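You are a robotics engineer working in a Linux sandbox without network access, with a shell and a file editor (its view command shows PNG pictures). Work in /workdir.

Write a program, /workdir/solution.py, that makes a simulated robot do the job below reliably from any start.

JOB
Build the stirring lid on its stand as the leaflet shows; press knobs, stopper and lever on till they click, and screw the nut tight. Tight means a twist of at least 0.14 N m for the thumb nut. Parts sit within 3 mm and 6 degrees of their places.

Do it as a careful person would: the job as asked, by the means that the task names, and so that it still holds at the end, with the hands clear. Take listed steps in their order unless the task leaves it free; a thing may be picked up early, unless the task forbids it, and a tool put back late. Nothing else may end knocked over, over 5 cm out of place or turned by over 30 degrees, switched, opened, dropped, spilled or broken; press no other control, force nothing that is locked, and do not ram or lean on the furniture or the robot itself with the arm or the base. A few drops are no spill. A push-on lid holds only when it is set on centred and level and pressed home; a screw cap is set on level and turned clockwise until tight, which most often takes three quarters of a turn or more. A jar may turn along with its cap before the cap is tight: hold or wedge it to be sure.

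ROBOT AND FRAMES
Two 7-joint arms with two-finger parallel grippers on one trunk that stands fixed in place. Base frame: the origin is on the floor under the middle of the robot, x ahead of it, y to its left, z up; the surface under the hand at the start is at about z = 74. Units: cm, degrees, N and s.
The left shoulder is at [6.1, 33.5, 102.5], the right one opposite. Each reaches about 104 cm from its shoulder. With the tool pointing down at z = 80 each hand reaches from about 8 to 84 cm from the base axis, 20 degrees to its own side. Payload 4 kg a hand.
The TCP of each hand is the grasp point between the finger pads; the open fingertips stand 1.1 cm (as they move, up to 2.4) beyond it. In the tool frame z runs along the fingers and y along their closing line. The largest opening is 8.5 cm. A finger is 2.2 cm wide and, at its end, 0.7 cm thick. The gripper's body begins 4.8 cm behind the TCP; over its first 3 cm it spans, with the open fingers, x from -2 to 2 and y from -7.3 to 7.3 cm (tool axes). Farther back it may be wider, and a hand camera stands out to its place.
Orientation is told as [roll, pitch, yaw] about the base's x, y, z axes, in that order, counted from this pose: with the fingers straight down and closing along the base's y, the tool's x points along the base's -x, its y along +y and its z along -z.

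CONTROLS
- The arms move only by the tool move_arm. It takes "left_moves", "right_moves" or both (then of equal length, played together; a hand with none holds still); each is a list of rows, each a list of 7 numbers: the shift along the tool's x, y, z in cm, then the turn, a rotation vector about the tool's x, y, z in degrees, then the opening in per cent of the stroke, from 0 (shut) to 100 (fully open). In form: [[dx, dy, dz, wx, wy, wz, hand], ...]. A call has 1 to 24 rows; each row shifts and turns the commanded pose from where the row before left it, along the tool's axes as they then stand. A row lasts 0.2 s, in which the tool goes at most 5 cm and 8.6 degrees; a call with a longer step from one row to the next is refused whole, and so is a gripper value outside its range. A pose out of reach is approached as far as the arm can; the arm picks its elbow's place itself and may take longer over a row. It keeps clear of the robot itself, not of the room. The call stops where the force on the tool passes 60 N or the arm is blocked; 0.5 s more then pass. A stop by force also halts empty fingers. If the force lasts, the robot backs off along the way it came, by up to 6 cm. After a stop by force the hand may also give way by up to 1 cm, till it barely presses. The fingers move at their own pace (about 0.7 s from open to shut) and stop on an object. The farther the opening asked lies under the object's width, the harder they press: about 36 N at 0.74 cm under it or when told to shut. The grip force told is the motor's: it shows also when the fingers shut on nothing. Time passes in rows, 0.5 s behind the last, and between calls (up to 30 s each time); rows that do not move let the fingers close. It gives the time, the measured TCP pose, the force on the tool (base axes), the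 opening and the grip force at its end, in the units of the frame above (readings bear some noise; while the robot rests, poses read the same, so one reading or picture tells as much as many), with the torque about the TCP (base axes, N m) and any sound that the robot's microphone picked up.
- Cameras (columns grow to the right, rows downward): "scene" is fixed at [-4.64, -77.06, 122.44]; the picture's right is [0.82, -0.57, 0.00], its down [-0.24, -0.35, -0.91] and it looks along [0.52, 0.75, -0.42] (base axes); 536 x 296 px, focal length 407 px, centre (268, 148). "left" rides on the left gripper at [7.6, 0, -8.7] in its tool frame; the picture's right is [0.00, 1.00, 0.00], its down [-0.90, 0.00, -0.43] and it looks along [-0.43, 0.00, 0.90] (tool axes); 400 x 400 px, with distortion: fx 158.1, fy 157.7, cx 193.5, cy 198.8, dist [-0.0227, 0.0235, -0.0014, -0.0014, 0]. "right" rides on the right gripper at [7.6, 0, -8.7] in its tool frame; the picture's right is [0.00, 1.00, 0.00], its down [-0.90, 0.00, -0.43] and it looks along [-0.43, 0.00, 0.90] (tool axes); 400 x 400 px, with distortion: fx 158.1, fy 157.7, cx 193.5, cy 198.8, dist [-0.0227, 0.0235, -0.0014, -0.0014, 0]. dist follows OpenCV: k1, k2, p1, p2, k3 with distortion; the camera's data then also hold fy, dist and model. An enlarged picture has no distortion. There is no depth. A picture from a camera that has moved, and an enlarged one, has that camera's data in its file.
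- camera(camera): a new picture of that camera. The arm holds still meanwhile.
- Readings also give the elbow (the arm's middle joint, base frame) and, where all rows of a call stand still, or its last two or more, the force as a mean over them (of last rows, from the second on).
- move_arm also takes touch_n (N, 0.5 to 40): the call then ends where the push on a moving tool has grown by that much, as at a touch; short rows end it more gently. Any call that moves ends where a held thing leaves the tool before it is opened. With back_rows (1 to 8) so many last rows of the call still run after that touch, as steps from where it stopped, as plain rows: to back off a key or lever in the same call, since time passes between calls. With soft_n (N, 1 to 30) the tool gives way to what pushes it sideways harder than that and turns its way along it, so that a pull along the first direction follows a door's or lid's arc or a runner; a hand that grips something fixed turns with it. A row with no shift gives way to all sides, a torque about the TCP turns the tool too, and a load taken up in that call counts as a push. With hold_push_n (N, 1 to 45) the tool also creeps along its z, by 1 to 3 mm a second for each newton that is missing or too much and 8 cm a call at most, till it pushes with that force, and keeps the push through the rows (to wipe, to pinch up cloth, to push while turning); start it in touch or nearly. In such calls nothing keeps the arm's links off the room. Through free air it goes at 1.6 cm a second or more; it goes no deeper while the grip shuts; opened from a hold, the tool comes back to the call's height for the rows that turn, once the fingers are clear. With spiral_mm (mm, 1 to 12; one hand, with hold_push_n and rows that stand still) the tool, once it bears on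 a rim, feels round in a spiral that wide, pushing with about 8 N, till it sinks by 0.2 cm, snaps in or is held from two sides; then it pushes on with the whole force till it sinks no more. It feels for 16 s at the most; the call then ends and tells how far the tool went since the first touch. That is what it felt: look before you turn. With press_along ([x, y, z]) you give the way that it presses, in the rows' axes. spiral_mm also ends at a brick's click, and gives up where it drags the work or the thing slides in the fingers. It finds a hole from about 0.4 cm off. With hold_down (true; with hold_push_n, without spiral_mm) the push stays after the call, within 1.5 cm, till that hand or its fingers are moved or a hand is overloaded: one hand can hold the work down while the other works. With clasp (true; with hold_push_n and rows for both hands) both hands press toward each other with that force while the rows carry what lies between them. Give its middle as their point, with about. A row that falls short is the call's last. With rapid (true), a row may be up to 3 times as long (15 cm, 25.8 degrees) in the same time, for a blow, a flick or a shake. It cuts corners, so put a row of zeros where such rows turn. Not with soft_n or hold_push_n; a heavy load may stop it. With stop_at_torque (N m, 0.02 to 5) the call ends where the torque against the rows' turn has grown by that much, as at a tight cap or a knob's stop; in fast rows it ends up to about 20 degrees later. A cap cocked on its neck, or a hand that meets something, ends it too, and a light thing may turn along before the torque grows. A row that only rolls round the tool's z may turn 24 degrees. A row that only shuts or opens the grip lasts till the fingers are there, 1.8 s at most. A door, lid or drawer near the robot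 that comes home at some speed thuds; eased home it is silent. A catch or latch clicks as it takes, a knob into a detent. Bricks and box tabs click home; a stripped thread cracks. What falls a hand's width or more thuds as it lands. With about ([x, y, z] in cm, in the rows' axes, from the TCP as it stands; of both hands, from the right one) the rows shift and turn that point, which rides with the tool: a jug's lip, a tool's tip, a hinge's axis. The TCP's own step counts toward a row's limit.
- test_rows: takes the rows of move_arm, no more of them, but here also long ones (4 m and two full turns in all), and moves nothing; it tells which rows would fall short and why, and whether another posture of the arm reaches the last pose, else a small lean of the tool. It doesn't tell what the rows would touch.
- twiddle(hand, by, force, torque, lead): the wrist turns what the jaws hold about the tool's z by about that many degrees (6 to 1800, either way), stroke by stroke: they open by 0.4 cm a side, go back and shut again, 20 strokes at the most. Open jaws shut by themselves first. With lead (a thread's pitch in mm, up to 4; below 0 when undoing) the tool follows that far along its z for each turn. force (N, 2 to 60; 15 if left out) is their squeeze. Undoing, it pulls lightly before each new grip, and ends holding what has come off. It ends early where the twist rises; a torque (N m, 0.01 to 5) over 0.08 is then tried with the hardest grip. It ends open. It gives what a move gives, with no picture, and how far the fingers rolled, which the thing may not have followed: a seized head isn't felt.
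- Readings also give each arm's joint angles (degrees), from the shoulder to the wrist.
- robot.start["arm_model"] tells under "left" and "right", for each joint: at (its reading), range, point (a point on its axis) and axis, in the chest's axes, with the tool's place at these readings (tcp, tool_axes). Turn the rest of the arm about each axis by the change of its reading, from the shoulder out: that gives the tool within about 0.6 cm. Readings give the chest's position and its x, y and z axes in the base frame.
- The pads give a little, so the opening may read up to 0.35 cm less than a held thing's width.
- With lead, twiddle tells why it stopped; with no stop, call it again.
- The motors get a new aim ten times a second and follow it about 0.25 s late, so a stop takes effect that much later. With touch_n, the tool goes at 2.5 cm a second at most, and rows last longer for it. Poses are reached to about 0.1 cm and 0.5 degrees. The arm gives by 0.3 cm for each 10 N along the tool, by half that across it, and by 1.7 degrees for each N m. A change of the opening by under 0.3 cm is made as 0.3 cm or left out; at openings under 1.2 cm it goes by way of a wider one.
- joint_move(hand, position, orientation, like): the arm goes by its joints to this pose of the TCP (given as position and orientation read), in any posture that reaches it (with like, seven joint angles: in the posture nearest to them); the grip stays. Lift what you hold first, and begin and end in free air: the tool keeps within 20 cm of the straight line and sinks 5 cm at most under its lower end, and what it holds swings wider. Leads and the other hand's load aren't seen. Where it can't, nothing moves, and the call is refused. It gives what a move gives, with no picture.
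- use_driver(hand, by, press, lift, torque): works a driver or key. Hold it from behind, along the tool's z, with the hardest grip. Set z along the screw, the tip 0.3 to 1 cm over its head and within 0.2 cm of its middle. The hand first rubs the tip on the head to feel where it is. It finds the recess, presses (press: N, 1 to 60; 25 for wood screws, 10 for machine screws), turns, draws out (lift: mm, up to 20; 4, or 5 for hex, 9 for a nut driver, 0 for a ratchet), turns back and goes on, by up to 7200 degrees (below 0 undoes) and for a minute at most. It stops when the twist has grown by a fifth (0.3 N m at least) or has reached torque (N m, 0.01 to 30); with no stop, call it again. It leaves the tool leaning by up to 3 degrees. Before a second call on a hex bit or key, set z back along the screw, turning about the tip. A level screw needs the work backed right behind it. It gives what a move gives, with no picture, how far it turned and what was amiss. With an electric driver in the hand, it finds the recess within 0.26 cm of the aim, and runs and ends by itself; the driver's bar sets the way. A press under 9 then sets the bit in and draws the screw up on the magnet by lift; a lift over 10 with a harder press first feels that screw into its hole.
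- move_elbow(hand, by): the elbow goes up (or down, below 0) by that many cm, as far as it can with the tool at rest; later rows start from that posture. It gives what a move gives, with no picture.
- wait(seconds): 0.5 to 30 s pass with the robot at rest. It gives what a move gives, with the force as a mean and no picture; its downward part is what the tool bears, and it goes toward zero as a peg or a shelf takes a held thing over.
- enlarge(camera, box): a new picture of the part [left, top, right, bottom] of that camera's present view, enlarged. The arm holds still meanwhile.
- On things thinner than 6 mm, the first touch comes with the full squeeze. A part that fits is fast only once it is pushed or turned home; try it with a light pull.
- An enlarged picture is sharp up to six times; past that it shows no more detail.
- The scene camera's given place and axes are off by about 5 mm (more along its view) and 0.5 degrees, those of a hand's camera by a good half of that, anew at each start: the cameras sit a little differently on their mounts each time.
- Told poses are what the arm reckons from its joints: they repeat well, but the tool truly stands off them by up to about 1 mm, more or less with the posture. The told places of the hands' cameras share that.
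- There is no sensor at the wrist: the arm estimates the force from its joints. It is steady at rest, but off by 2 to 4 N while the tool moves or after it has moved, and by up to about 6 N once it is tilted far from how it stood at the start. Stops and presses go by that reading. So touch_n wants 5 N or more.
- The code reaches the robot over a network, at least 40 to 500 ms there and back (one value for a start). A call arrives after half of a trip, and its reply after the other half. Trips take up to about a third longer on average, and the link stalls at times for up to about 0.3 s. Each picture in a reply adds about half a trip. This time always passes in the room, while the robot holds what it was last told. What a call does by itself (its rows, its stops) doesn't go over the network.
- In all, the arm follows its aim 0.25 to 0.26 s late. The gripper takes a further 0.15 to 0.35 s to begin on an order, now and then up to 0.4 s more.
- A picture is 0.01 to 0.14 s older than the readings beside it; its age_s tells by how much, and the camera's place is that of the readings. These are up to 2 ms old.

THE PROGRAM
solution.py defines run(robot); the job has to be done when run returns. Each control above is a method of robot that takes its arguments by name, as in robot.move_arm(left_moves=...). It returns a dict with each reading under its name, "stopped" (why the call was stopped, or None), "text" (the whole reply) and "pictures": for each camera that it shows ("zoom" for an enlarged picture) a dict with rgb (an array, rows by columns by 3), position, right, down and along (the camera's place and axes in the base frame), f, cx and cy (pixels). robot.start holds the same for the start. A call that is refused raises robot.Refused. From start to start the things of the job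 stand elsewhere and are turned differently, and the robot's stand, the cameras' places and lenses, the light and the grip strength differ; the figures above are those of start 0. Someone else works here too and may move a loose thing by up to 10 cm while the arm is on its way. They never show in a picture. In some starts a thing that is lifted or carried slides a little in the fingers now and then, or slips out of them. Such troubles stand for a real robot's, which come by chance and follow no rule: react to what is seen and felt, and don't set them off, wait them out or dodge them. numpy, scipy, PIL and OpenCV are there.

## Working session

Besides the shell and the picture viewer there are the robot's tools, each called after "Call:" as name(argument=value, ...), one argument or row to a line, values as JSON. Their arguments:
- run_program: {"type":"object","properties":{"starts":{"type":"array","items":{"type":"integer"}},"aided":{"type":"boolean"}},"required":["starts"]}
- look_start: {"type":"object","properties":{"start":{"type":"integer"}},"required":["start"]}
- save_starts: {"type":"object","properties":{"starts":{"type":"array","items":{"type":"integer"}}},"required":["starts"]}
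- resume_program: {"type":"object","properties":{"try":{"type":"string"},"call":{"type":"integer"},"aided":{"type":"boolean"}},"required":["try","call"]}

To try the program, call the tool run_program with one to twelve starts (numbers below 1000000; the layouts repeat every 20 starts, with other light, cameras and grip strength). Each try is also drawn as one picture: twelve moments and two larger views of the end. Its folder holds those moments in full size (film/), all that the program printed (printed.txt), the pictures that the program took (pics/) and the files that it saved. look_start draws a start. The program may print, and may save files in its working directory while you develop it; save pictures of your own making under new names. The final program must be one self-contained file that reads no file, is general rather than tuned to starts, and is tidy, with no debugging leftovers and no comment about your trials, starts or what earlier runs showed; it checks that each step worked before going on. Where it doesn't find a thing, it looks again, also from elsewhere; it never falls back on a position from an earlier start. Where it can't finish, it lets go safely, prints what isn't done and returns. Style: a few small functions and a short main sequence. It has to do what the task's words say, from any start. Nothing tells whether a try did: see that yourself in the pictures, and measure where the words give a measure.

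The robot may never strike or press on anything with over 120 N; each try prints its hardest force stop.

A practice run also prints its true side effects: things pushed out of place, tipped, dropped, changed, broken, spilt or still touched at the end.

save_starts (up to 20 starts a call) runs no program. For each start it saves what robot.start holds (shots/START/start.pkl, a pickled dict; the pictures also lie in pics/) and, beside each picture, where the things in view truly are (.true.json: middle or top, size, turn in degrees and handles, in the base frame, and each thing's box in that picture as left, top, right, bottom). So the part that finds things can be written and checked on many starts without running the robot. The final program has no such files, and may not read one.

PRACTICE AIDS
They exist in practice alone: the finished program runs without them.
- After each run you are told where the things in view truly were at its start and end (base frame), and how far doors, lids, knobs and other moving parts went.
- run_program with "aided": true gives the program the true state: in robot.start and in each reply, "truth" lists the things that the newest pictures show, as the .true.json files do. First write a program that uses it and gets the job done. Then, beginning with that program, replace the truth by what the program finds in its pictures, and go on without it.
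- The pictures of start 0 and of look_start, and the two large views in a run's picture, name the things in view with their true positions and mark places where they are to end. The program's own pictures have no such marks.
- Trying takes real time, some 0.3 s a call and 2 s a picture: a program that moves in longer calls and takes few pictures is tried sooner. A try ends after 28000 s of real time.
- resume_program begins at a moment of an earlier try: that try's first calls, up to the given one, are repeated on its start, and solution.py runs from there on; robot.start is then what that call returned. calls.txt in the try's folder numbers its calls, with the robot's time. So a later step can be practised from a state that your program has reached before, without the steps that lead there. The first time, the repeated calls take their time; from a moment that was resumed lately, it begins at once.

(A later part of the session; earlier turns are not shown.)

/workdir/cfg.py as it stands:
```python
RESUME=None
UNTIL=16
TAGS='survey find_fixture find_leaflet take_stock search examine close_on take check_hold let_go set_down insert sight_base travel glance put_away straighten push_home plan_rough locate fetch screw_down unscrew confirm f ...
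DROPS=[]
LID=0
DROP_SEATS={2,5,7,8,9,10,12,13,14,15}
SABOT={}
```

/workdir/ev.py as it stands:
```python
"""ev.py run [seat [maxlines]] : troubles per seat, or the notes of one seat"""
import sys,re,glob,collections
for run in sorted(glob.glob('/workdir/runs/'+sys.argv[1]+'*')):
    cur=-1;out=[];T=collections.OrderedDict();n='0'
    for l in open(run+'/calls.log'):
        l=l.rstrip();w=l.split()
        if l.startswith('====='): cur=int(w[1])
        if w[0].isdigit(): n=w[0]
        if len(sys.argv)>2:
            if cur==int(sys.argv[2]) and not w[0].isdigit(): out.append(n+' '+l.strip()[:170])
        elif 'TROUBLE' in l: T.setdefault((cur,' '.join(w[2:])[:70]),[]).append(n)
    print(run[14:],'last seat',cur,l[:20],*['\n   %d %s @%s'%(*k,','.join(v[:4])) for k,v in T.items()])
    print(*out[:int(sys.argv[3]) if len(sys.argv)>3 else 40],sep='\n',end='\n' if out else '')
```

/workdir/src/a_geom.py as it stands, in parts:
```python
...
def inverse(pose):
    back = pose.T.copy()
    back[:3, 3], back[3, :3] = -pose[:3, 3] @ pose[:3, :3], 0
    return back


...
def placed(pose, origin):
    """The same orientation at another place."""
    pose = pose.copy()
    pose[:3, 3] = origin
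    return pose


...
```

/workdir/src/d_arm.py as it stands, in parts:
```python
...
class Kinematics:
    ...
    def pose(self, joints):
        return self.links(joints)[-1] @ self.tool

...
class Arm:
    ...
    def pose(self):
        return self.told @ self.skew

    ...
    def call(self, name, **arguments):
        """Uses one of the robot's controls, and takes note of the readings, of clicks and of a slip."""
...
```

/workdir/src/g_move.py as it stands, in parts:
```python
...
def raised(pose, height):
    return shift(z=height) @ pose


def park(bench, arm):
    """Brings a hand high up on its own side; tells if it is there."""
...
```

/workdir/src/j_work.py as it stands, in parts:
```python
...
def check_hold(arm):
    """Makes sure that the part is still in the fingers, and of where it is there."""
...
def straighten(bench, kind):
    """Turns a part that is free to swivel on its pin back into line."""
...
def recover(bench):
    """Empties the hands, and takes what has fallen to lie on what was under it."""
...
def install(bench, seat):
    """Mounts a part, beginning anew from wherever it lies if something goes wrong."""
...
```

```bash
cd /workdir; cat dev_run.py; cat sabot.py; python ev.py 051_start58 9 2>&1 | cut -c1-200 | head -40; ls runs/051_start58
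```

```text
"""dev harness: traces, state snapshots; config in cfg.py (RESUME=(run, seat index), UNTIL)"""
import dev,numpy as np,os,pickle,time,functools,traceback,cfg
C=dev.load();np.set_printoptions(precision=2,suppress=True,linewidth=200)
K=dev.kinds(C);SH={id(k.shape):n for n,k in K.items()};TN={getattr(C,v).name:k for k,v in dev.NAMES.items()}
def ps(T,shape=None):
    m=T[:3,3] if shape is None else C.apply(T,shape.middle)
    return '%s t%.1f y%.1f'%(m,C.angle(T[:3,2],C.Z),C.heading(T[:3,0]))
def desc(p):
    if not p: return None
    a,b=p.start.part@p.grasp,p.end.part@p.grasp
    return '%s %.1f w%.1f pick(%.1f tilt %.0f yaw %.0f o%.1f) place(%.1f tilt %.0f yaw %.0f o%.1f) end tilt %.0f'%(p.arm.side[0],p.cost,p.width,p.start.cost,C.angle(a[:3,2],-C.Z),C.heading(-a[:3,0]),p.start.opening,p.end.cost,C.angle(b[:3,2],-C.Z),C.heading(-b[:3,0]),p.end.opening,C.angle(p.end.part[:3,2],C.Z))
def save(b,r,name):
    D=dict(n=r.n,table=b.table,readings={k:v for k,v in b.arms[0].readings.items() if k.startswith(('left_','right_'))},model={k:r.start[k] for k in('arm_model','chest position')},
      arms=[{k:v for k,v in vars(a).items() if k in('opening','mount','skew','balance','shunned')} for a in b.arms],things=[(t.kind.name,{k:v for k,v in vars(t).items() if k not in('kind','shape')}) for t in b.things])
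    pickle.dump(D,open(f'state_{name}.pkl','wb'));print('STATE',name,'call',r.n,'cpu %.0f'%time.process_time(),file=r.log,flush=True)
def restore(r,path):
    D=pickle.load(open(path,'rb'));r.start={**r.start,**D['readings'],**D['model']};r.last.update(r.start);b=C.Bench(r);r.n=D['n'];b.table=D['table'];b.unseen=0.
    for a,d in zip(b.arms,D['arms']): vars(a).update(d)
    for n,d in D['things']: t=C.Thing(K[n]);vars(t).update(d);b.things.append(t)
    return b
FITS=[];C.ALWAYS=getattr(cfg,'ALWAYS',False)
def trace(r):
    stack=[];init=C.View.__init__
    def vinit(v,*a): init(v,*a);v.n=r.n
    C.View.__init__=vinit
    def true(name,m):
        T=[t for t in r.last.get('truth') or [] if t['name']==TN.get(name)]
        if not T: return ''
        t=min(T,key=lambda t:np.linalg.norm(t['centre']-m));return 'ERR %s true t%d y%d'%(m-t['centre'],t['tilt'],t['yaw'])
    def wrap(name,show=None):
        f=getattr(C,name,None)
        if f is None: return
        def g(*a,**k):
            stack.append(name);old=r.tag
            if not show: r.tag=name
            try: out=f(*a,**k)
            except C.Trouble as e:
                if not getattr(e,'told',0): print('   TROUBLE',name,e,file=r.log,flush=True);e.told=1
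                raise
            finally: stack.pop();r.tag=old
            if show:
                s=show(out,*a,**k)
                if s is not None: print('  ',name,s,file=r.log,flush=True)
            return out
        setattr(C,name,g)
    def sfit(out,shape,pose,views,*a,**k):
        if {'recognise','find_fixture','find_leaflet','take_stock','refit','restock','seen_in_hand'}&set(stack) or stack[-1:]==['straighten']: return None
        n=SH.get(id(shape),'?');m=C.apply(out[0],shape.middle)
        FITS.append(dict(name=n,stack=list(stack),pose=pose,views=[v.n for v in views],args=a,reach=k.get('reach'),out=out,blockers=[(SH[id(s)],p) for s,p in k.get('blockers',())],truth=[t for t in r.last.get('truth') or [] if t['name']==TN.get(n)]))
        if k.get('reach')==.1: return 'stay %.2f'%out[1]
        return '%s %.2f %s moved %s %s'%(n,out[1],ps(out[0],shape),m-C.apply(pose,shape.middle),true(n,m))
    def shand(out,kind,pose,view):
        m=C.apply(out,kind.shape.middle);n=kind.name
        FITS.append(dict(name=n,stack=['check_hold'],pose=pose,views=[view.n],reach=.1,out=(out,0),truth=[t for t in r.last.get('truth') or [] if t['name']==TN.get(n)]))
        return '%s %s moved %s %s'%(n,ps(out,kind.shape),m-C.apply(pose,kind.shape.middle),true(n,m))
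    wrap('seen_in_hand',shand);wrap('fit',sfit);wrap('refit',sfit)
    wrap('recognise',lambda out,kind,*a,**k:None if out[1]<.25 and 'survey' in stack else '%s %.2f %s %s'%(kind.name,out[1],ps(out[0],kind.shape),true(kind.name,C.apply(out[0],kind.shape.middle))))
    wrap('plan_move',lambda out,*a,**k:desc(out));wrap('fit_mount',lambda out,*a,**k:'%.2f'%out);wrap('lower',lambda out,*a,**k:'%.2f'%out);wrap('hole_shows',lambda out,*a,**k:'%.2f'%out)
    for n in cfg.TAGS: wrap(n)
    go=C.go
    def go2(b,a,goal,straight=False):  # GOTRACE
        j0=a.reading('joint angles');fin=a.posture(goal);out=go(b,a,goal,straight)
        if not out: print('   GOFAIL',a.side,'goal',goal[:3,3],'tilt %.0f yaw %.0f'%(C.angle(goal[:3,2],-C.Z),C.heading(-goal[:3,0])),'miss',C.difference(a.pose,goal),'want',fin and fin[0],'from',j0,'now',a.reading('joint angles'),file=r.log,flush=True)
        if not out and getattr(cfg,'STOP_GOFAIL',0): S.append(1)
        if len(S)>=getattr(cfg,'STOP_GOFAIL',99): raise KeyError('stop')
        return out
    S=[];C.go=go2
    call=C.Arm.call;was={}
    def g(a,name,**k):
        out=call(a,name,**k)
        if not a.held or name=='twiddle': was.pop(a.side,None)
        elif out.get('truth'):
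            m=C.apply(a.pose@a.hold,a.held.shape.middle);T=[t for t in out['truth'] if t['name']==TN[a.held.kind.name]]
            if not T: return out
            t=min(T,key=lambda t:np.linalg.norm(t['centre']-m));p=C.apply(C.inverse(a.pose),t['centre']);tilt=t['tilt']-C.angle((a.pose@a.hold)[:3,2],C.Z)
            q=was.setdefault(a.side,(p,tilt))
            if np.linalg.norm(p-q[0])>.2 or abs(tilt-q[1])>3.5:
                print('   SLIDE',a.held.kind.name,'tool',p-q[0],'world',a.pose[:3,:3]@(p-q[0]),'tilt %.0f true t%d y%d w%.2f'%(tilt-q[1],t['tilt'],t['yaw'],a.width),file=r.log,flush=True);was[a.side]=(p,tilt)
        return out
    C.Arm.call=g
def droptest(r):
    """practice only: opens the fingers once for each part, to try the recovery"""
    rng=np.random.default_rng(int(r.start['pictures']['scene']['rgb'].sum()));S=dict(k=None);call=C.Arm.call
    def g(a,name,**k):
        out=call(a,name,**k)
        if getattr(cfg,'LID',0):
            if S['k'] is not None and a.held and r.tag=='sight_base':
                S['k']=None;d=C.turn(C.Z,rng.uniform(0,360))[:3,0]*rng.uniform(.3,5.5);up=C.raised(a.pose,max(rng.uniform(0,2),S['top']-C.foot(a.held.shape,a.pose@a.hold)[2]))
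                a.move(up,C.shift(*d)@up)
                was=a.opening;print('   DROP',a.held.kind.name,d,C.apply(a.pose@a.hold,a.held.shape.middle),file=r.log)
                a.grip(a.width+1.0);a.grip(0 if was==0 else was);raise C.Trouble('it was dropped for the test')
            return out
        if S['k'] is not None and a.held and name in('move_arm','joint_move') and r.tag in('take','travel','insert') and not k.get('touch_n'):
            S['k']-=1
            over=np.linalg.norm((C.apply(a.pose@a.hold,a.held.shape.middle)-S['seat'])[:2])<2
            if S['k']<0 and (not over or rng.random()<.12):
                S['k']=None
                if getattr(cfg,'MID',0):
                    way=(S['seat']-C.apply(a.pose@a.hold,a.held.shape.middle))*[1,1,0]*rng.uniform(.25,.75);a.move(C.raised(a.pose,7),C.shift(*way)@C.raised(a.pose,7))
                was=a.opening;print('   DROP',a.held.kind.name,r.tag,C.apply(a.pose@a.hold,a.held.shape.middle),file=r.log)
                a.grip(a.width+1.0);a.grip(0 if was==0 else was);raise C.Trouble('it was dropped for the test')
        return out
    C.Arm.call=g
    def arm(i,b):
        S['seat']=C.apply(b.seat_pose(C.SEATS[i]),C.SEATS[i].kind.shape.middle)
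        S['top']=b.table+15.2
        S['k']=int(rng.choice(cfg.DROPS)) if i in cfg.DROP_SEATS else None
    return arm
def run(robot):
    r=dev.Tap(robot);trace(r);arm=droptest(r) if getattr(cfg,'DROPS',None) else None
    install=C.install;first=cfg.RESUME[1] if cfg.RESUME else 0
    class Done(Exception): pass
    def inst(b,seat):
        i=[s is seat for s in C.SEATS].index(True)
        if r.nested: return install(b,seat)
        if i<first: return
        save(b,r,i)
        if i>=cfg.UNTIL: raise Done
        print('=====',i,seat.kind.name,file=r.log)
        if arm: arm(i,b)
        if i in getattr(cfg,'SABOT',{}):
            import sabot;getattr(sabot,cfg.SABOT[i])(C,b,r,np.random.default_rng(int(r.start['pictures']['scene']['rgb'].sum())+i));print('   SABOTAGED',file=r.log)
        try: install(b,seat)
        except C.Defeat as e:
            print('FAILED',i,e);print('   TROUBLE FAILED',e,file=r.log)
            if not arm or i<2: raise
            t=next(t for t in b.all(seat.kind) if not t.fitted);t.fitted=True
    reseat=C.reseat;r.nested=0
    def res(b,k):
        r.nested+=1;print('   RESEAT check',k.name,file=r.log)
        try: reseat(b,k)
        finally: r.nested-=1
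    C.reseat=res
    C.install=inst;straighten=C.straighten
    C.straighten=lambda b,k:straighten(b,k) if not(k is C.LEVER and first>9 and not b.one(C.NUT).fitted) else None
    if arm: C.print=lambda *a:None
    try:
        if cfg.RESUME: b=restore(r,'/workdir/runs/%s/state_%d.pkl'%cfg.RESUME)
        else: b=C.Bench(r);C.survey(b)
        if getattr(cfg,'EXP',None): return cfg.EXP(C,b,r)
        try: C.build(b);save(b,r,16)
        except Done: pass
        for a in b.arms: C.park(b,a)
    except (C.Trouble,C.Defeat) as e: print('trouble',e)
    except Exception: print(traceback.format_exc()[-600:])
    finally: r.save();pickle.dump(FITS,open('fits.pkl','wb'));print('cpu %.0f'%time.process_time(),file=r.log)
"""practice only: mishaps made on purpose, to try the checks"""
import numpy as np
def lever_under(C,b,r,rng):
    t=b.one(C.LEVER);C.locate(b,t);s=b.one(C.STAND).pose[:3,3];yaw=rng.uniform(-20,20)
    goal=C.shift(*s)@C.turn(C.Z,yaw)@C.shift(-13,0,1.1)
    for _ in range(3):
        plan=C.plan_move(b,t,[goal],10,3.)
        if plan: break
        plan=C.plan_regrasp(b,t);C.take(b,t,plan);C.set_down(b,plan);C.locate(b,t)
    C.take(b,t,plan);a=plan.arm;C.travel(b,a,C.raised(goal@C.inverse(a.hold),3));a.move(goal@C.inverse(a.hold))
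    a.move(goal@C.shift(rng.uniform(3.8,4.6))@C.inverse(a.hold),pace=.4,touch_n=8.);C.let_go(a,plan.end.opening)
def jog_shutter(C,b,r,rng):
    t=b.one(C.SHUTTER);was=t.pose;plan=C.plan_seating(b,t,C.SEAT_OF[C.SHUTTER]);C.close_on(b,t,plan);a=plan.arm
    d=np.array([0,rng.choice([-1,-1,1])*rng.uniform(.5,1.1),0]);print('   JOG',d,file=r.log);p=a.pose
    a.move(C.raised(p,.45),C.shift(*d)@C.raised(p,.45));C.let_go(a,plan.start.opening);t.pose=was
051_start58 last seat 9 cpu 83
515 ===== 9 lever
521 recognise lever 0.91 [ 57.44 -20.94  76.71] t0.0 y-89.9 ERR [0.04 0.06 0.01] true t0 y-90
521 plan_move r 0.4 w1.6 pick(0.2 tilt 0 yaw -90 o2.8) place(0.1 tilt 0 yaw -9 o2.8) end tilt 0
525 refit lever 0.95 [ 57.42 -20.95  76.71] t0.0 y-90.0 moved [-0.02 -0.02 -0.  ] ERR [0.02 0.05 0.01] true t0 y-90
527 lower 0.01
530 seen_in_hand lever [ 57.6  -20.62  77.53] t47.4 y-83.4 moved [ 0.14  0.32 -2.71] ERR [ 0.2  -0.02  0.03] true t48 y-89
530 TROUBLE check_hold the lever has swung round in the fingers
530 cpu 83
calls.log
calls.txt
film
film.png
fits.pkl
meta.pkl
more.log
pics
printed.txt
solution.py
state_0.pkl
state_1.pkl
state_2.pkl
state_3.pkl
state_4.pkl
state_5.pkl
state_6.pkl
state_7.pkl
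state_8.pkl
state_9.pkl
```

```bash
cd /workdir; cat src/d_arm.py; sed -n 515,532p runs/051_start58/calls.txt | cut -c1-220
```

```text
# ------------------------------------------------------------------------------------------- arms

STROKE = 8.5
DOWN = np.diag([-1.0, 1.0, -1.0, 1.0])
CAMERA = frame(Y, [-0.9026, 0, -0.4304], [-0.4304, 0, 0.9026], [7.6, 0, -8.7])


class Kinematics:
    """Postures of a seven-joint arm, from the robot's own model of it."""

    def __init__(self, model, chest, outward):
        self.points = np.array(model["point"]) + chest
        self.axes = np.array(model["axis"])
        self.at = np.array(model["at"])
        self.range = np.array(model["range"])
        self.tool = frame(*model["tool_axes"], np.array(model["tcp"]) + chest)
        self.outward = outward
        straight = self.links(np.zeros(7))
        axes = np.array([link[:3, :3] @ axis for link, axis in zip(straight, self.axes)])
        self.signs = np.sign(np.where(np.arange(7) % 2, axes[:, 1], axes[:, 2]))
        self.straight_tool = (straight[-1] @ self.tool)[:3, :3]
        self.shoulder = np.r_[self.points[0, :2], self.points[1, 2]]
        ends = [self.shoulder, self.points[3], self.points[5], self.tool[:3, 3]]
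        self.lengths = np.linalg.norm(np.diff(ends, axis=0), axis=1)

    def links(self, joints):
        turns = map(turn, unit(self.axes), joints - self.at)
        return list(itertools.accumulate(map(about, self.points, turns), np.matmul))

    def pose(self, joints):
        return self.links(joints)[-1] @ self.tool

    def follow(self, joints, tool):
        """The posture that an arm comes to when it goes from some joint angles straight to a pose."""
        for _ in range(4):
            now = self.pose(joints)
            rates = np.column_stack([difference(now, self.pose(joints + way)) for way in np.eye(7)])
            joints = joints + np.linalg.lstsq(rates, difference(now, tool), rcond=0.01)[0]
        return joints

    def postures(self, tool):
        """The elbow-up postures that reach a pose, and how awkward each is."""
        upper, fore, hand = self.lengths
        wrist = tool[:3, 3] - hand * tool[:3, 2]
        span = np.linalg.norm(wrist - self.shoulder)
        crowded = np.linalg.norm(wrist - [self.shoulder * [1, -1, 1], [-3, 0, 112]], axis=1).min() < 15
        if crowded or not (1.0 + abs(upper - fore) < span < upper + fore - 1.5 and -25 < wrist[1] * self.outward < 52):
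            return np.zeros((0, 7)), np.zeros(0)
        along = unit(wrist - self.shoulder)
        side = unit(np.cross(Z, along))
        share = (span ** 2 + upper ** 2 - fore ** 2) / (2 * span)
        swivel = np.arange(-30.0, 51.0, 5.0)
        out = (np.outer(np.cos(np.radians(swivel)), np.cross(along, side))
               + np.outer(np.sin(np.radians(swivel)), side * self.outward))
        elbow = share * along + np.sqrt(upper ** 2 - share ** 2) * out
        z = unit(elbow)
        y = unit(np.cross(z, span * along - elbow))
        arm = np.stack([np.cross(y, z), y, z], axis=2)
        bend = angle(elbow[0], span * along - elbow[0])
        hand = (arm @ turn(Y, bend)[:3, :3]).transpose(0, 2, 1) @ tool[:3, :3] @ self.straight_tool.T
        joints = self.signs * np.column_stack([euler_zyz(arm), np.full(len(z), bend), euler_zyz(hand)])
        room = np.minimum(joints - self.range[:, 0], self.range[:, 1] - joints)
        room = np.column_stack([room + [0, 0, 0, 3, 0, 0, 0], abs(joints[:, 5]) - 8])
        cost = (np.clip(1 - room / 25, 0, None) ** 2).sum(axis=1) * 3 + ((swivel - 5) / 40) ** 2
        sideways = (self.shoulder + elbow)[:, 1] * self.outward
        good = (room.min(axis=1) > 7) & (sideways < 50) & (sideways > -8)
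        return joints[good], cost[good]


def euler_zyz(turns):
    return np.degrees(np.column_stack([np.arctan2(turns[:, 1, 2], turns[:, 0, 2]),
                                       np.arccos(np.clip(turns[:, 2, 2], -1, 1)),
                                       np.arctan2(turns[:, 2, 1], -turns[:, 2, 0])]))


class Arm:
    """One arm with its gripper and its camera.

    `mount`, `skew` and `balance` correct the camera's told place, the hand's told axes and the colours.
    `held` is the thing in the fingers and `hold` its pose in the tool frame; `shunned` are poses that did not work.
    """

    def __init__(self, robot, side, readings):
        self.robot, self.side, self.readings = robot, side, readings
        self.outward = 1 if side == "left" else -1
        self.kinematics = Kinematics(robot.start["arm_model"][side], robot.start["chest position"], self.outward)
        self.opening = STROKE
        self.mount, self.skew, self.balance = IDENTITY, IDENTITY, np.ones(3)
        self.held, self.hold, self.gripped = None, None, 0.0
        self.clicks, self.shunned = 0, []

    def reading(self, name):
        return np.array(self.readings[f"{self.side}_{name}"])

    @property
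    def told(self):
        tool = np.eye(4)
        tool[:3, :3] = Rotation.from_euler("xyz", self.reading("orientation"), degrees=True).as_matrix()
        return placed(tool @ DOWN, self.reading("position"))

    @property
    def pose(self):
        return self.told @ self.skew

    @property
    def width(self):
        return float(self.reading("gripper_width"))

    def call(self, name, **arguments):
        """Uses one of the robot's controls, and takes note of the readings, of clicks and of a slip."""
        try:
            reply = getattr(self.robot, name)(**arguments)
        except self.robot.Refused as refusal:
            raise Refusal(f"the robot refused a move: {refusal}") from None
        self.readings.update(reply)
        self.clicks += "snap" in reply["text"]
        if self.held and "left the tool" in (reply["stopped"] or ""):
            raise Trouble(f"the {self.held.kind.name} slipped in the fingers")
        return reply

    def lost_hold(self):
        return self.width < self.gripped - 0.5 or self.reading("grasp_force") < 0.5

    def release(self):
        """Notes that the part in the fingers stays where it now is."""
        if self.held:
            self.held.pose, self.held = self.pose @ self.hold, None

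    def rows(self, steps, **options):
        """Plays steps of the tool; gives the last reply."""
        rows = [[*map(float, step), 100 * self.opening / STROKE] for step in steps]
        for first in range(0, len(rows), 24):
            reply = self.call("move_arm", **{f"{self.side}_moves": rows[first:first + 24]}, **options)
            if reply["stopped"]:
                break
        return reply

    def move(self, *goals, pace=4.0, **options):
        """Goes in straight lines, at most `pace` cm a row, and comes to rest at each goal."""
        steps, now = [], self.told
        for goal in goals:
            start, whole = now, difference(now, goal @ inverse(self.skew))
            count = int(max(np.linalg.norm(whole[:3]) / pace, np.linalg.norm(whole[3:]) / 8.0)) + 1
            for done in range(1, count + 1):
                after = stepped(start, whole * done / count)
                steps.append(difference(now, after))
                now = after
            steps.append(np.zeros(6))
        return self.rows(steps, **options)

    def grip(self, opening):
        self.opening = float(np.clip(opening, 0, STROKE))
        return self.rows([np.zeros(6)])

    def posture(self, tool):
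        """The best posture for a pose and its cost, or None if the pose is out of reach or shunned."""
        joints, cost = self.kinematics.postures(tool)
        failed = any(distance(tool, pose) < 4 and abs(tool - pose)[:3, :3].max() < 0.3 for pose in self.shunned)
        if failed or not len(joints):
            return None
        cost = cost + (((joints - self.reading("joint angles")) / 200) ** 2).sum(axis=1)
        return joints[cost.argmin()], cost.min()

    def swing_to(self, tool, joints):
        angles = Rotation.from_matrix((tool @ DOWN)[:3, :3]).as_euler("xyz", degrees=True)
        return self.call("joint_move", hand=self.side, position=tool[:3, 3].tolist(),
                         orientation=angles.tolist(), like=joints.tolist())

    def look(self, point, radius):
        """An enlarged picture of what lies within the radius of a point."""
        seen = apply(inverse(self.told @ CAMERA @ self.mount), point)
        slope = seen[:2] / seen[2]
        half = np.clip(158 * radius / seen[2] * np.sqrt(1 + slope @ slope), 33, 199)
        middle = np.clip([193.5, 198.8] + 158 * slope, half, 400 - half)
        return View(self.picture(*(middle - half), *(middle + half)), self)

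    def panorama(self):
        """One sharp picture of all that lies ahead of the fingers, put together from enlarged ones."""
        whole, focal, centre = np.zeros((800, 1160, 3), np.uint8), 495.0, np.array([580.0, 600.0])
        for left, top in itertools.product((0, 128, 256), (0, 128)):
            tile = self.picture(left, top, left + 136, top + 136)
            zoom = focal / tile["f"]
            onto = np.column_stack([zoom * np.eye(2), centre - zoom * np.array([tile["cx"], tile["cy"]])])
            cv2.warpAffine(tile["rgb"], onto, whole.shape[1::-1], whole, borderMode=cv2.BORDER_TRANSPARENT)
        return View({**tile, "rgb": whole, "f": focal, "cx": centre[0], "cy": centre[1]}, self)

    def picture(self, *box):
        return self.call("enlarge", camera=self.side, box=[int(round(edge)) for edge in box])["pictures"]["zoom"]
515 977.2 s enlarge
516 979.5 s move_arm
517 979.9 s enlarge
518 982.1 s move_arm
519 982.5 s enlarge
520 984.7 s move_arm
521 985.0 s enlarge
522 987.3 s move_arm
523 992.8 s joint_move
524 994.1 s move_arm
525 994.5 s enlarge
526 996.0 s move_arm
527 999.3 s move_arm
528 1000.8 s move_arm
529 1002.7 s move_arm
530 1003.1 s enlarge
```

```bash
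cd /workdir; cat src/i_plan.py; cat src/g_move.py
```

```text
# --------------------------------------------------------------------------------------- planning

Reach = collections.namedtuple("Reach", "cost part opening")
Plan = collections.namedtuple("Plan", "cost arm grasp width start end play", defaults=[0.45])


@functools.cache
def grasps(kind):
    """All ways to lay the pads on a kind of part: poses of the tool in its frame, widths, and how poor each hold is."""
    grid = np.array(list(itertools.product((-0.8, -0.4, 0, 0.4, 0.8), repeat=3)))
    depths = [*np.arange(-0.3, 0.75, 0.1), 0.14, 1.0, 1.5]
    beyond, aside = np.array(list(itertools.product(depths, np.arange(-0.9, 1, 0.15)))).T
    tools, widths, costs = [], [], []
    for (middle, axis, width, half), side, pitch in itertools.product(kind.grips, (0, 180), range(0, 360, 15)):
        facing = shift(*middle) @ swing(Y, axis) @ turn(Z, side) @ turn(Y, pitch)
        patch = (grid * half) @ facing[:3, :3]
        inside = np.minimum(1.1 - abs(patch[:, :1] - aside), beyond - patch[:, 2:])
        covered, deepest = np.mean(inside > 0, axis=0), inside.max(axis=0)
        cost = 2 * (1 - covered) + 1.5 * np.clip(0.7 - deepest, 0, None) + 0.4 * abs(aside) + 0.05 * beyond
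        good = (covered > 0.35) & (deepest > 0.28)
        moved = np.repeat(facing[None], good.sum(), axis=0)
        moved[:, :3, 3] = apply(facing, np.column_stack([aside, 0 * aside, beyond - fingertip(width)])[good])
        tools.append(moved)
        widths.append(np.full(len(moved), width))
        off_best = 0.8 * (width != kind.grips[0][2]) + 0.3 * np.linalg.norm(np.subtract(middle, kind.grips[0][0]))
        costs.append(cost[good] + off_best)
    return np.concatenate(tools), np.concatenate(widths), np.concatenate(costs)


def openings(kind, grasp, width):
    """The openings from which the hand can close on a part and meet it nowhere else, each with a penalty."""
    points = apply(inverse(grasp), np.vstack([kind.shape.corners, kind.shape.skin]))
    points[:, 1] = abs(points[:, 1])
    for opening, penalty in ((width + 1.2, 0.0), (max(width + 0.6, 1.4), 0.5)):
        boxes = np.vstack([*hand_boxes(width + 0.25), *hand_boxes(opening)])
        if not ((points[:, None] > boxes[:, 0] - 0.07) & (points[:, None] < boxes[:, 1] + 0.07)).all(axis=2).any():
            yield opening, penalty


def tilt_costs(parts, tools, limit, scale, steepest):
    """For each grasp on each pose of a part: the cost of the hand's lean, and of the slope along which it closes."""
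    ups = parts[:, 2, :3].T
    tilt, slope = np.degrees(np.arccos(np.clip(-tools[:, :3, 2] @ ups, -1, 1))), abs(tools[:, :3, 1] @ ups)
    return np.where((tilt < limit) & (slope < steepest), (tilt / scale) ** 2 + 8 * slope, np.inf)


def clear_reaches(relief, kind, parts, costs, grasp, width, own=None):
    """Those poses of a part in which the hand has room to close on it, the cheapest first.

    For a low part the fingertips, whose corners are rounded, may at a price come all but down on the top it lies on.
    The part's `own` relief keeps them from coming down on an overhang of it.
    """
    parts, costs = parts[np.isfinite(costs)], costs[np.isfinite(costs)]
    tools, found = parts @ grasp, []
    under = relief.gaps(tools, hand_points(width)[0], Relief.EXACT)
    least = np.tile([0.1, 0.3, 0.5], (len(tools), 1))
    if kind in LOW_PARTS:
        least[:, 0] = 0.03 - 0.5 * (abs(tools[:, 2, 0]) + abs(tools[:, 2, 2]) - 1)
    for opening, penalty in openings(kind, grasp, width) if (under > least[:, 0]).any() else ():
        hand, clear = hand_points(round(opening, 1)), under > least[:, 0]
        for points, margin, gap in zip(hand, (Relief.TIGHT, Relief.EASY, Relief.EASY), least.T):
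            clear[clear] = relief.gaps(tools[clear], points, margin) > gap[clear]
        if own:
            clear[clear] = own.gaps(tools[clear], hand[0], Relief.EXACT) > 0
        narrow = clear.copy()
        narrow[clear] = relief.gaps(tools[clear], hand[2], Relief.LOOSE) < 0.8
        clear[narrow] = relief.gaps(tools[narrow], hand_points(round(opening, 1), 0.7)[2], Relief.EASY) > 0.5
        cramped = sum(relief.gaps(tools[clear], hand[0], margin) < 0.1 for margin in (Relief.EASY, Relief.LOOSE))
        totals = (costs + penalty + 3.0 * (under < 0.1) + 6.0 * narrow)[clear] + np.array([0, 0.15, 1.2])[cramped]
        found += [Reach(cost, part, opening) for cost, part in zip(totals, parts[clear])]
    return sorted(found, key=lambda reach: reach.cost)


def handiest(arm, reaches, grasp, lift, known):
    """The reach that suits an arm best, with the cost of its posture added, and more if it cannot rise freely."""
    best = Reach(np.inf, None, None)
    for reach in reaches:
        if reach.cost >= best.cost:
            break
        tool = reach.part @ grasp
        key = (arm.side, *np.rint(tool[:3, :3] * 20).flat, *np.rint(tool[:3, 3] / 2))
        if key not in known:
            postures = [arm.posture(tool), arm.posture(raised(tool, lift))]
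            known[key] = 0.4 * max(posture[1] for posture in postures) if all(postures) else np.inf
            known[key] += 2.0 * (all(postures) and not arm.posture(raised(tool, lift + 6)))
        best = min(best, reach._replace(cost=reach.cost + known[key]), key=lambda reach: reach.cost)
    return best


def plan_move(bench, thing, goals, lean, lift, centred=False, stand_in=None):
    """The best way to take a part to one of some poses, with the hand leaning no more than so far there, or None."""
    kind, pose, relief = (stand_in or thing).kind, (stand_in or thing).pose, bench.relief(thing)
    tools, widths, costs = grasps(kind)
    if centred:
        costs = np.where(np.linalg.norm(tools[:, :2, 3], axis=1) < 0.01, costs, np.inf)
    if kind.round and abs(pose[2, 2]) < 0.999:
        pose = pose @ turn(Z, heading(pose[2, :2]))
    starts, ends = pose @ kind.symmetries, np.concatenate([goal @ kind.symmetries for goal in goals])
    axes = tools[:, :3, :3].round(3).reshape(-1, 9)
    _, first, facing = np.unique(axes, axis=0, return_index=True, return_inverse=True)
    taking = tilt_costs(starts, tools[first], 68, 45, 0.22 if kind.round else 0.5)
    leaving = tilt_costs(ends, tools[first], lean, 0.6 * lean, 0.22)
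    bounds = costs + (taking.min(axis=1) + leaving.min(axis=1))[facing]
    best, known, patience, own = Plan(np.inf, *[None] * 5), {}, 80, Relief([thing], 0.0)
    for n in np.argsort(bounds):
        if bounds[n] >= best.cost or patience == 0:
            break
        takes = clear_reaches(relief, kind, starts, taking[facing[n]], tools[n], widths[n], own)
        leaves = takes and clear_reaches(relief, kind, ends, leaving[facing[n]], tools[n], widths[n])
        for arm in bench.arms if leaves else ():
            start, end = handiest(arm, takes, tools[n], 4.0, known), handiest(arm, leaves, tools[n], lift, known)
            if costs[n] + start.cost + end.cost < best.cost:
                best = Plan(costs[n] + start.cost + end.cost, arm, tools[n], widths[n], start, end)
        patience -= bool(leaves and best.arm)
    return best if best.arm else None


def plan_seating(bench, thing, seat):
    """A way to take a part as it lies straight to its seat, or None; the nut is held on the hand's own axis."""
    lean = {NUT: 5, PADDLE: 48}.get(thing.kind, 22)
    return plan_move(bench, thing, [bench.seat_pose(seat)], lean, seat.lead + 2.5, centred=thing.kind is NUT)


def free_spots(bench, thing):
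    """Places on the bare table in front of the stand with the most room round them."""
    nearest = min(-13.5, -8.0 - thing.shape.radius)
    spots = bench.one(STAND).pose[:3, 3] + [(ahead, aside, 0) for ahead in (nearest, -17) for aside in (0, 4, -4, 8)]
    round_about = np.array([(x, y, 0) for x in np.arange(-5, 5.1) for y in np.arange(-5, 5.1)])
    filled = bench.relief(thing).height(spots[:, None] + round_about, Relief.LOOSE) > bench.table + 0.3
    room = np.where(filled, np.linalg.norm(round_about, axis=1), 5.0).min(axis=1).clip(None, 5.0)
    return spots[np.argsort(-room, kind="stable")[:3]]


def stances(kind):
    """Groups of ways to set a part down, the handiest first: upright, or else with its top toward the robot."""
    lengthwise, any_way = (0, 30, 150, 180, 210, 330), range(0, 360, 30)
    for tilt in (tilt for tilt in kind.stands if tilt[2, 2] > 0.5):
        for yaws in ([[0] if tilt[2, 2] > 0.99 else any_way] if kind.round else [lengthwise, any_way]):
            yield [turn(Z, yaw) @ tilt for yaw in yaws]
    for yaws in ((165, 180, 195), any_way):
        yield [turn(Z, yaw - heading(tilt[:3, 2])) @ tilt for tilt in kind.stands if tilt[2, 2] < 0.5 for yaw in yaws]


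def plan_regrasp(bench, thing):
    """A way to set a part down on the bare table for a better hold, or None."""
    kind, spots = thing.kind, free_spots(bench, thing)
    for turns, spot in itertools.product(filter(None, stances(kind)), spots):
        goals = [placed(pose, spot - foot(kind.shape, pose)) for pose in turns]
        plan = plan_move(bench, thing, goals, 68, 3.0)
        if plan:
            return plan
    return None


def plan_rough(bench, thing):
    """A way to pinch a part anyhow and bring it into the open, where it lies too cramped for a proper hold."""
    base = foot(thing.shape, thing.pose)
    corners = apply(thing.pose, thing.shape.corners) - base
    radius, height = np.linalg.norm(corners[:, :2], axis=1).max(), corners[:, 2].max()
    lump = Thing(turned(thing.kind.name, [rod("white", radius, 0, height)], 2 * radius, (0, height)), shift(*base))
    goals = [shift(*spot) for spot in free_spots(bench, thing)]
    plan = radius < 3.6 and plan_move(bench, thing, goals, 40, 3.0, stand_in=lump)
    if not plan:
        raise Trouble(f"the {thing.kind.name} lies where it cannot be taken")
    own = inverse(plan.start.part) @ thing.pose
    return plan._replace(grasp=inverse(own) @ plan.grasp, play=2 * radius - 0.5,
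                         start=plan.start._replace(part=thing.pose), end=plan.end._replace(part=plan.end.part @ own))


# ------------------------------------------------------------------------------------ moving about

TOOL_TURNS = np.array([turn(Z, yaw) @ turn(Y, pitch) @ DOWN
                       for yaw in range(0, 360, 15) for pitch in (0, -15, 15, -30, 30)])
# Ways out of a pose: how far the hand rises, and what share of its lean it gives up as it draws away from the trunk.
EXITS = [*itertools.product((0, 1.5, 3, 5, 8, 11, 15, 20, 26), [0]), *itertools.product((3, 8), (0.4, 0.8))]


class Bench:
    """The two arms, and what is known of the things on the table."""

    def __init__(self, robot):
        readings = dict(robot.start)
        self.arms = [Arm(robot, side, readings) for side in ("left", "right")]
        self.table, self.unseen = 74.0, 15.0
        self.things, self.reliefs = [], {}

    def seat_pose(self, seat):
        return self.one(seat.base).pose @ seat.pose

    def all(self, kind):
        return [thing for thing in self.things if thing.kind is kind]

    def one(self, kind):
        return self.all(kind)[0]

    def around(self, *without):
        return [thing for thing in self.things if thing.pose is not None and thing not in without]

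    def loose(self):
        return [thing for thing in self.around() if thing.kind not in FIXTURES and not thing.fitted]

    def blockers(self, *without):
        held = [(arm.held.shape, arm.pose @ arm.hold) for arm in self.arms if arm.held and arm.held not in without]
        return [(thing.shape, thing.pose) for thing in self.around(*without)] + held

    def relief(self, *without):
        """The heights of all but some things; until the parts are known, room is kept for the tallest."""
        things = self.around(*without)
        key = (self.table + self.unseen, *[thing.pose.tobytes() for thing in things])
        if key not in self.reliefs:
            self.reliefs = {key: Relief(things, key[0])}
        return self.reliefs[key]

    def headroom(self, arm, tools):
        """How far the hand and its load stay over everything, at each of some poses."""
        points = [*hand_points(round(arm.width, 1))]
        if arm.held:
            points.append(apply(arm.hold, arm.held.shape.corners[::3]))
        return self.relief().gaps(np.asarray(tools), np.vstack(points), Relief.LOOSE)


def raised(pose, height):
    return shift(z=height) @ pose


def park(bench, arm):
    """Brings a hand high up on its own side; tells if it is there."""
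    home = shift(38, 46 * arm.outward, bench.table + 38)
    for _ in range(3):
        if distance(arm.pose, home) > 3:
            poses = [home @ turn(Z, yaw) @ DOWN for yaw in range(0, 360, 20)]
            go(bench, arm, min(filter(arm.posture, poses), key=lambda pose: arm.posture(pose)[1]))
    return distance(arm.pose, home) <= 3


def gets_to(bench, arm, goal):
    """Brings a hand to a pose, with the other one out of the way; tells if it got there."""
    if not park(bench, bench.arms[arm is bench.arms[0]]):
        return False
    if go(bench, arm, goal) or (park(bench, arm) and go(bench, arm, goal)):
        return True
    arm.shunned.append(goal)
    return False


def travel(bench, arm, goal):
    if not gets_to(bench, arm, goal):
        raise Trouble("the hand does not get to a pose")


def exits(bench, arm, pose):
    """Yields the poses over a pose that a hand can reach and in which it is clear of everything, each with its cost."""
    lean = difference(pose, about(pose[:3, 3], swing(pose[:3, 2], -Z)) @ pose)
    for lift, share in EXITS:
        way = [shift(5 * share * done, 0, lift * done) @ stepped(pose, share * done * lean)
               for done in np.linspace(0, 1, 8 if share else 2)]
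        room = bench.headroom(arm, way)
        if room[-1] > 1.2 and room.min() >= min(room[0], 1.0) and (not lift or arm.posture(way[-1])):
            yield lift + 60 * share + 20 * sum(not arm.posture(between) for between in way[1:-1]), way[-1]


def go(bench, arm, goal, straight=False):
    """Rises as far as the way needs, crosses over, and comes straight down on the goal; tells if it got there."""
    final = arm.posture(goal)
    if final is None:
        return False
    cross = cross_straight if straight or abs(final[0] - arm.reading("joint angles")).max() < 35 else cross_by_joints
    ways = itertools.product(exits(bench, arm, arm.pose), exits(bench, arm, goal))
    for (_, up), (_, over) in sorted(ways, key=lambda way: way[0][0] + way[1][0]):
        if cross(bench, arm, up, over, goal):
            miss = difference(arm.pose, goal)
            return np.linalg.norm(miss[:3]) < 0.5 and np.linalg.norm(miss[3:]) < 3
    return False


def cross_straight(bench, arm, up, over, goal):
    """Goes up, over and down to a goal in straight lines; tells whether that way was clear."""
    way = difference(up, over)
    if bench.headroom(arm, [stepped(up, way * share) for share in np.linspace(0, 1, 30)]).min() < 1.0:
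        return False
    arm.move(*[corner for corner, end in ((up, arm.pose), (over, goal)) if distance(corner, end) > 0.2], goal)
    return True


def cross_by_joints(bench, arm, up, over, goal):
    """Goes up, swings over by the joints in short stages, and comes down; tells whether that way was clear."""
    first, last = arm.kinematics.follow(arm.reading("joint angles"), up), arm.posture(over)[0]
    room = bench.headroom(arm, [arm.kinematics.pose(joints) for joints in np.linspace(first, last, 40)])
    if room.min() < 1.0 or room[8:-8].min() < 2.0:
        return False
    if distance(arm.pose, up) > 0.2:
        arm.move(up)
    first = arm.reading("joint angles")
    stages = int((abs(last - first) / [45, 45, 45, 45, 45, 45, 110]).max()) + 1
    try:
        for joints in np.linspace(first, last, stages + 1)[1:-1]:
            arm.swing_to(arm.kinematics.pose(joints), joints)
        arm.swing_to(over, last)
        arm.move(goal)
    except Refusal:
        go(bench, arm, goal, straight=True)
    return True


def viewpoint(bench, arm, target, direction, span, yaw=None):
    """The handiest clear pose in which the camera looks at a target from a direction, or None."""
    direction = unit(np.array(direction, float))
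    sights = -direction @ TOOL_TURNS[:, :3, :3]
    ahead, aside = np.degrees([np.arctan2(-sights[:, 0], sights[:, 2]), np.arcsin(sights[:, 1])])
    options = []
    for tool in TOOL_TURNS[(ahead > -10) & (ahead < 27) & (abs(aside) < 35)]:
        turning = difference(arm.pose, tool)[3:] if yaw is None else wrapped(heading(-tool[:3, 0]) - yaw)
        for extra in (0, 3, 6, 10):
            pose = placed(tool, target + (span + extra) * direction - tool[:3, :3] @ CAMERA[:3, 3])
            options.append((np.linalg.norm(turning) / 50 + angle(tool[:3, 2], -Z) / 25 + extra / 3, pose))
    best = np.inf, None
    for cost, pose in sorted(options, key=lambda option: option[0]):
        posture = cost < best[0] and bench.headroom(arm, [pose])[0] > 1.5 and arm.posture(pose)
        if posture and cost + posture[1] < best[0]:
            best = cost + posture[1], pose
    return best[1]


def look_from(bench, arm, target, radius, directions, span):
    """Pictures of a target from those of the directions that the hand can take."""
    views = []
    for direction in directions:
        pose = viewpoint(bench, arm, target, direction, span)
        if pose is not None and gets_to(bench, arm, pose):
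            views.append(arm.look(target, radius))
    return views
```

```bash
cd /workdir; cat >> sabot.py <<'EOF'
def swung58(C,b,r):
    a=b.arms[1];a.opening=0.;a.call('wait',seconds=0.5)
    t=b.one(C.LEVER);was=C.placed(t.pose,t.pose[:3,3])
    a.held,a.gripped=t,a.width;a.hold=C.inverse(a.pose)@C.raised(t.pose,3.5);t.pose=None
    try: C.check_hold(a)
    except C.Trouble as e: print('Trying again',e);C.recover(b)
    C.install(b,C.SEATS[9]);C.straighten(b,C.LEVER)
    for a in b.arms: C.park(b,a)
EOF
cp cfg.py cfg_plain.py
cat >> cfg.py <<'EOF'
RESUME=('051_start58',9)
import sabot
EXP=sabot.swung58
EOF
```

```text
(no output)
```

Call:
resume_program(
  try="051_start58",
  call=529,
  aided=true,
)

```text
start 58: the program ran to its end; ended at 1149 s after 77 calls; force stops 0; side effects: none; picture: runs/053_start58/film.png
truly, at the start (base frame, cm): stirring paddle middle [54.6, 30.3, 81.9], turned -81.0 degrees; pouring lid middle [41.9, 33.8, 76.6], turned -81.0 degrees; spout shutter middle [53.4, -13.5, 76.4], turned 174.0 degrees; link frame middle [53.0, 41.0, 76.3], turned -81.0 degrees; shaft seal middle [53.0, -25.9, 75.6], turned 7.0 degrees; long spring middle [42.9, -8.4, 76.1], turned 89.0 degrees; thrust washer middle [52.4, -7.7, 76.1], turned -90.0 degrees; drive bar middle [57.4, -10.0, 75.7], turned -90.0 degrees; clamp knob middle [41.8, -2.2, 75.0], turned 90.0 degrees; clamp knob middle [41.4, -12.9, 76.2], turned -90.0 degrees; clamp knob middle [49.1, -21.4, 75.9], turned 172.0 degrees; clamp knob middle [36.5, -20.3, 75.0], turned -143.0 degrees; vent stopper middle [60.9, -10.3, 74.6], turned -17.0 degrees; thumb lever middle [57.4, -21.0, 76.7], turned -90.0 degrees; thumb nut middle [33.5, -25.5, 74.8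], turned 75.0 degrees; small parts board middle [48.9, -15.5, 75.2], turned -90.0 degrees
truly, at the end (base frame, cm): stirring paddle middle [52.9, 9.0, 81.7], turned -90.0 degrees; pouring lid middle [52.9, 6.3, 82.9], turned -90.0 degrees; spout shutter middle [52.9, 13.1, 84.5], turned -89.0 degrees; link frame middle [53.0, 41.0, 76.3], turned -81.0 degrees; shaft seal middle [53.0, -25.9, 75.6], turned 7.0 degrees; long spring middle [49.0, -8.3, 76.1], turned 81.0 degrees; thrust washer middle [52.4, -7.7, 76.1], turned -90.0 degrees; drive bar middle [57.4, -10.0, 75.7], turned -90.0 degrees; clamp knob middle [56.7, 12.0, 83.8], turned 47.0 degrees; clamp knob middle [49.1, 12.0, 83.8], turned -77.0 degrees; clamp knob middle [49.1, 6.0, 83.8], turned -153.0 degrees; clamp knob middle [56.7, 6.0, 83.8], turned -58.0 degrees; vent stopper middle [56.5, 9.0, 83.9], turned 120.0 degrees; thumb lever middle [52.9, 1.9, 84.3], turned -91.0 degrees; thumb nut middle [33.5, -25.5, 74.8], turned 75.0 degrees; paddle board middle [46.4, 34.1, 75.6], turned -81.0 degrees
Trying again the lever has swung round in the fingers
```

```bash
cd /workdir; cp cfg_plain.py cfg.py; cat runs/053_start58/more.log | cut -c1-200 | head -70
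```

```text
516 1004.1 1.1s [0.0, 0.14, -0.06] 31.7 [11.3, 44.7, -7.9, 85.6, 7.1, 50.0, 68.5]
518 1006.8 1.7s [0.18, 0.18, 0.05] 31.4 [11.0, 43.9, -8.1, 85.2, 7.0, 51.2, 68.7]
519 1008.6 1.1s [0.07, 0.03, 0.05] 31.6 [10.6, 40.1, -8.9, 82.2, 6.5, 58.2, 69.0]
520 1011.3 1.6s [0.04, 0.2, 0.16] 31.8 [45.0, 37.2, -9.7, 86.2, 6.5, 57.1, 63.6]
521 1012.9 1.0s [0.19, -0.05, 0.17] 31.9 [46.5, 40.9, -7.7, 89.9, 6.8, 49.3, 63.1]
522 1016.5 2.3s [-0.11, 0.19, 0.06] 31.8 [46.7, 43.8, -7.5, 91.0, 7.4, 45.5, 62.4]
523 1018.0 0.9s [0.29, 0.22, 0.19] 0.1 [46.6, 44.0, -7.5, 91.1, 7.5, 45.3, 62.5]
524 1019.9 0.7s [0.12, 0.13, -0.01] 0.2 [46.1, 40.2, -8.3, 89.4, 7.1, 50.7, 62.7]
525 1022.7 1.0s [0.09, 0.13, 0.05] 0.2 [12.1, 22.1, -3.8, 89.0, 3.3, 68.9, 62.4]
526 1025.3 1.0s [-0.14, 0.06, 0.02] 0.0 [-19.4, 4.0, 3.3, 88.7, -0.3, 87.1, 62.7]
527 1026.5 0.4s [-0.27, 0.02, -0.06] 0.0 [-19.4, 4.5, 3.3, 88.2, -0.3, 87.6, 62.7]
528 1030.1 1.2s [-0.04, 0.07, 0.01] 0.1 [7.8, 11.1, 0.9, 109.1, 0.3, 59.9, 13.0]
529 1033.7 1.1s [0.03, 0.06, -0.01] 0.0 [33.6, 17.8, -2.2, 129.7, 0.9, 32.7, -36.2]
530 1035.0 0.3s [0.1, 0.07, 0.0] 0.1 [34.4, 17.8, -1.8, 129.7, 1.6, 32.7, -37.2]
532 1041.6 1.9s [0.15, 0.06, -0.01] 0.0 [59.4, 28.3, 1.2, 108.9, -0.5, 43.0, -132.8]
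533 1042.8 0.4s [0.08, 0.11, -0.05] 0.0 [58.9, 28.1, 1.0, 109.1, -1.1, 42.7, -132.5]
535 1045.9 0.8s [0.03, 0.06, 0.01] 0.0 [65.3, 39.3, -0.6, 94.3, 20.2, 49.8, -108.9]
537 1050.2 1.6s [-0.07, -0.03, -0.21] 0.0 [29.4, 31.3, -9.4, 92.5, 5.8, 56.6, -70.5]
538 1051.4 0.4s [-0.07, -0.03, -0.21] 0.1 [29.4, 31.3, -9.3, 92.5, 5.8, 56.6, -70.5]
540 1056.0 1.3s [-0.03, 0.07, -0.08] 0.1 [45.0, 38.8, -5.3, 77.1, 3.9, 64.4, -125.6]
541 1057.2 0.4s [-0.16, 0.12, 0.0] 0.0 [44.7, 38.6, -5.5, 77.5, 3.4, 64.0, -125.7]
543 1060.1 0.7s [0.03, 0.09, 0.01] 0.1 [51.3, 47.2, -7.6, 67.0, 22.4, 66.6, -95.0]
545 1062.3 0.5s [0.15, 0.11, 0.0] 0.0 [-19.4, 4.5, 3.3, 88.2, -0.3, 87.6, 62.7]
546 1065.1 1.1s [0.12, -0.22, -0.1] 0.1 [14.2, 25.6, -4.2, 77.8, 11.3, 76.8, -96.4]
547 1067.7 1.1s [-0.07, 0.16, 0.0] 0.1 [-19.7, 4.0, 3.1, 88.7, -0.4, 87.1, -97.2]
548 1069.0 0.5s [-0.15, -0.02, -0.01] 0.1 [-19.5, 4.5, 3.0, 88.2, -0.2, 87.6, -97.4]
549 1072.1 1.2s [0.18, 0.09, 0.06] 0.1 [3.9, 23.2, -6.7, 93.2, -7.9, 62.9, 77.7]
550 1074.6 1.1s [0.1, -0.06, 0.04] 0.1 [28.3, 42.6, -15.5, 97.2, -15.1, 38.9, 91.9]
551 1075.9 0.5s [0.27, 0.06, 0.0] 0.0 [28.0, 42.5, -15.9, 97.6, -15.1, 38.4, 92.6]
553 1078.0 0.4s [0.26, -0.21, -0.02] 0.0 [27.7, 44.6, -16.1, 97.5, -15.3, 37.0, 92.9]
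554 1081.1 0.9s [0.05, 0.06, 0.26] 0.0 [27.9, 47.2, -16.1, 98.3, -14.9, 33.5, 93.4]
555 1083.3 0.8s [0.07, 0.16, 0.05] 31.6 [27.9, 47.2, -16.3, 98.4, -14.9, 33.1, 93.5]
556 1085.2 0.9s [0.06, 0.24, -0.09] 32.0 [27.7, 43.3, -16.4, 97.7, -14.5, 37.5, 91.9]
558 1088.1 1.1s [0.48, 0.1, 0.1] 32.1 [28.3, 35.3, -15.4, 93.8, -14.8, 48.8, 88.8]
559 1091.3 1.6s [0.24, 0.23, 0.13] 31.3 [35.5, 45.5, -5.7, 60.1, 3.5, 74.6, 48.2]
560 1092.6 0.6s [0.15, 0.2, 0.14] 32.0 [35.0, 46.9, -5.9, 63.3, 3.4, 70.0, 48.2]
563 1095.8 1.3s [-0.1, 0.09, 0.07] 31.5 [35.0, 47.9, -6.0, 64.8, 3.6, 67.5, 48.0]
566 1098.3 0.9s [0.31, 0.19, 0.03] 31.9 [35.7, 48.2, -5.4, 64.7, 3.8, 67.6, 46.6]
567 1100.9 1.4s [0.02, 0.22, 0.11] 31.0 [35.5, 48.5, -5.5, 66.3, 3.8, 65.2, 46.7]
568 1102.6 1.1s [0.21, 0.29, 0.24] 31.5 [35.4, 48.7, -5.6, 66.4, 3.8, 64.9, 46.7]
569 1104.0 0.8s [0.26, 0.14, 0.09] 0.0 [35.4, 48.7, -5.5, 66.6, 3.8, 64.7, 46.7]
570 1106.1 0.5s [0.29, 0.27, -0.04] 0.0 [35.4, 46.3, -5.9, 63.6, 3.7, 70.1, 46.7]
571 1107.8 0.5s [0.29, 0.14, 0.15] 0.0 [35.8, 47.0, -5.6, 63.2, 4.2, 70.2, 46.3]
572 1109.3 0.4s [0.29, 0.15, 0.14] 0.1 [35.8, 47.0, -5.6, 63.3, 4.2, 70.2, 46.3]
573 1113.3 1.3s [-0.01, 0.23, 0.19] 0.0 [35.6, 47.8, -5.7, 65.5, 4.3, 66.8, 46.2]
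574 1115.5 2.0s [-0.05, 0.22, 0.04] 12.5 [35.7, 47.6, -5.7, 66.1, 4.6, 65.7, 46.0]
575 1117.4 1.6s [0.23, 0.22, -0.21] 11.2 [35.6, 47.4, -6.0, 63.8, 4.5, 69.4, 46.2]
576 1118.9 0.9s [0.24, 0.05, -0.16] 0.0 [35.6, 47.3, -6.0, 63.7, 4.5, 69.5, 46.2]
578 1120.9 0.6s [0.15, 0.03, 0.1] 0.0 [35.5, 46.6, -6.1, 62.4, 4.4, 71.6, 46.2]
579 1123.5 1.0s [0.24, 0.21, 0.11] 0.0 [6.6, 25.4, -3.2, 75.5, 2.3, 79.4, 43.9]
580 1126.0 1.0s [-0.02, 0.12, 0.08] 0.1 [-19.6, 4.2, 3.3, 88.4, -0.5, 87.4, 43.0]
581 1127.3 0.6s [0.2, 0.17, 0.13] 0.1 [-19.1, 4.3, 3.0, 88.5, 0.1, 87.4, 41.8]
582 1130.1 1.1s [-0.07, 0.12, -0.09] 0.2 [7.3, 22.7, 8.2, 78.7, -4.8, 79.3, -126.4]
583 1132.7 1.0s [-0.08, 0.02, -0.06] 0.0 [34.7, 40.4, 14.9, 69.7, -10.1, 71.1, -155.1]
584 1134.0 0.5s [0.14, -0.03, -0.02] 0.1 [34.5, 40.4, 14.7, 69.7, -10.0, 71.1, -154.5]
586 1136.5 0.7s [0.09, -0.01, -0.07] 0.1 [48.8, 38.2, 11.4, 72.4, -7.6, 69.9, -157.4]
588 1141.3 1.9s [0.05, -0.16, -0.05] 0.1 [52.8, 44.6, -4.2, 66.2, 19.2, 69.2, -92.7]
589 1142.6 0.5s [0.03, -0.02, -0.11] 0.1 [52.7, 44.6, -4.3, 66.1, 19.2, 69.3, -92.3]
591 1147.8 2.1s [0.13, -0.15, -0.16] 0.1 [11.8, 4.0, 37.6, 89.5, -2.5, 87.4, -94.1]
592 1149.2 0.5s [0.04, -0.13, -0.12] 0.0 [11.8, 4.1, 37.5, 89.3, -2.5, 87.4, -94.1]
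```

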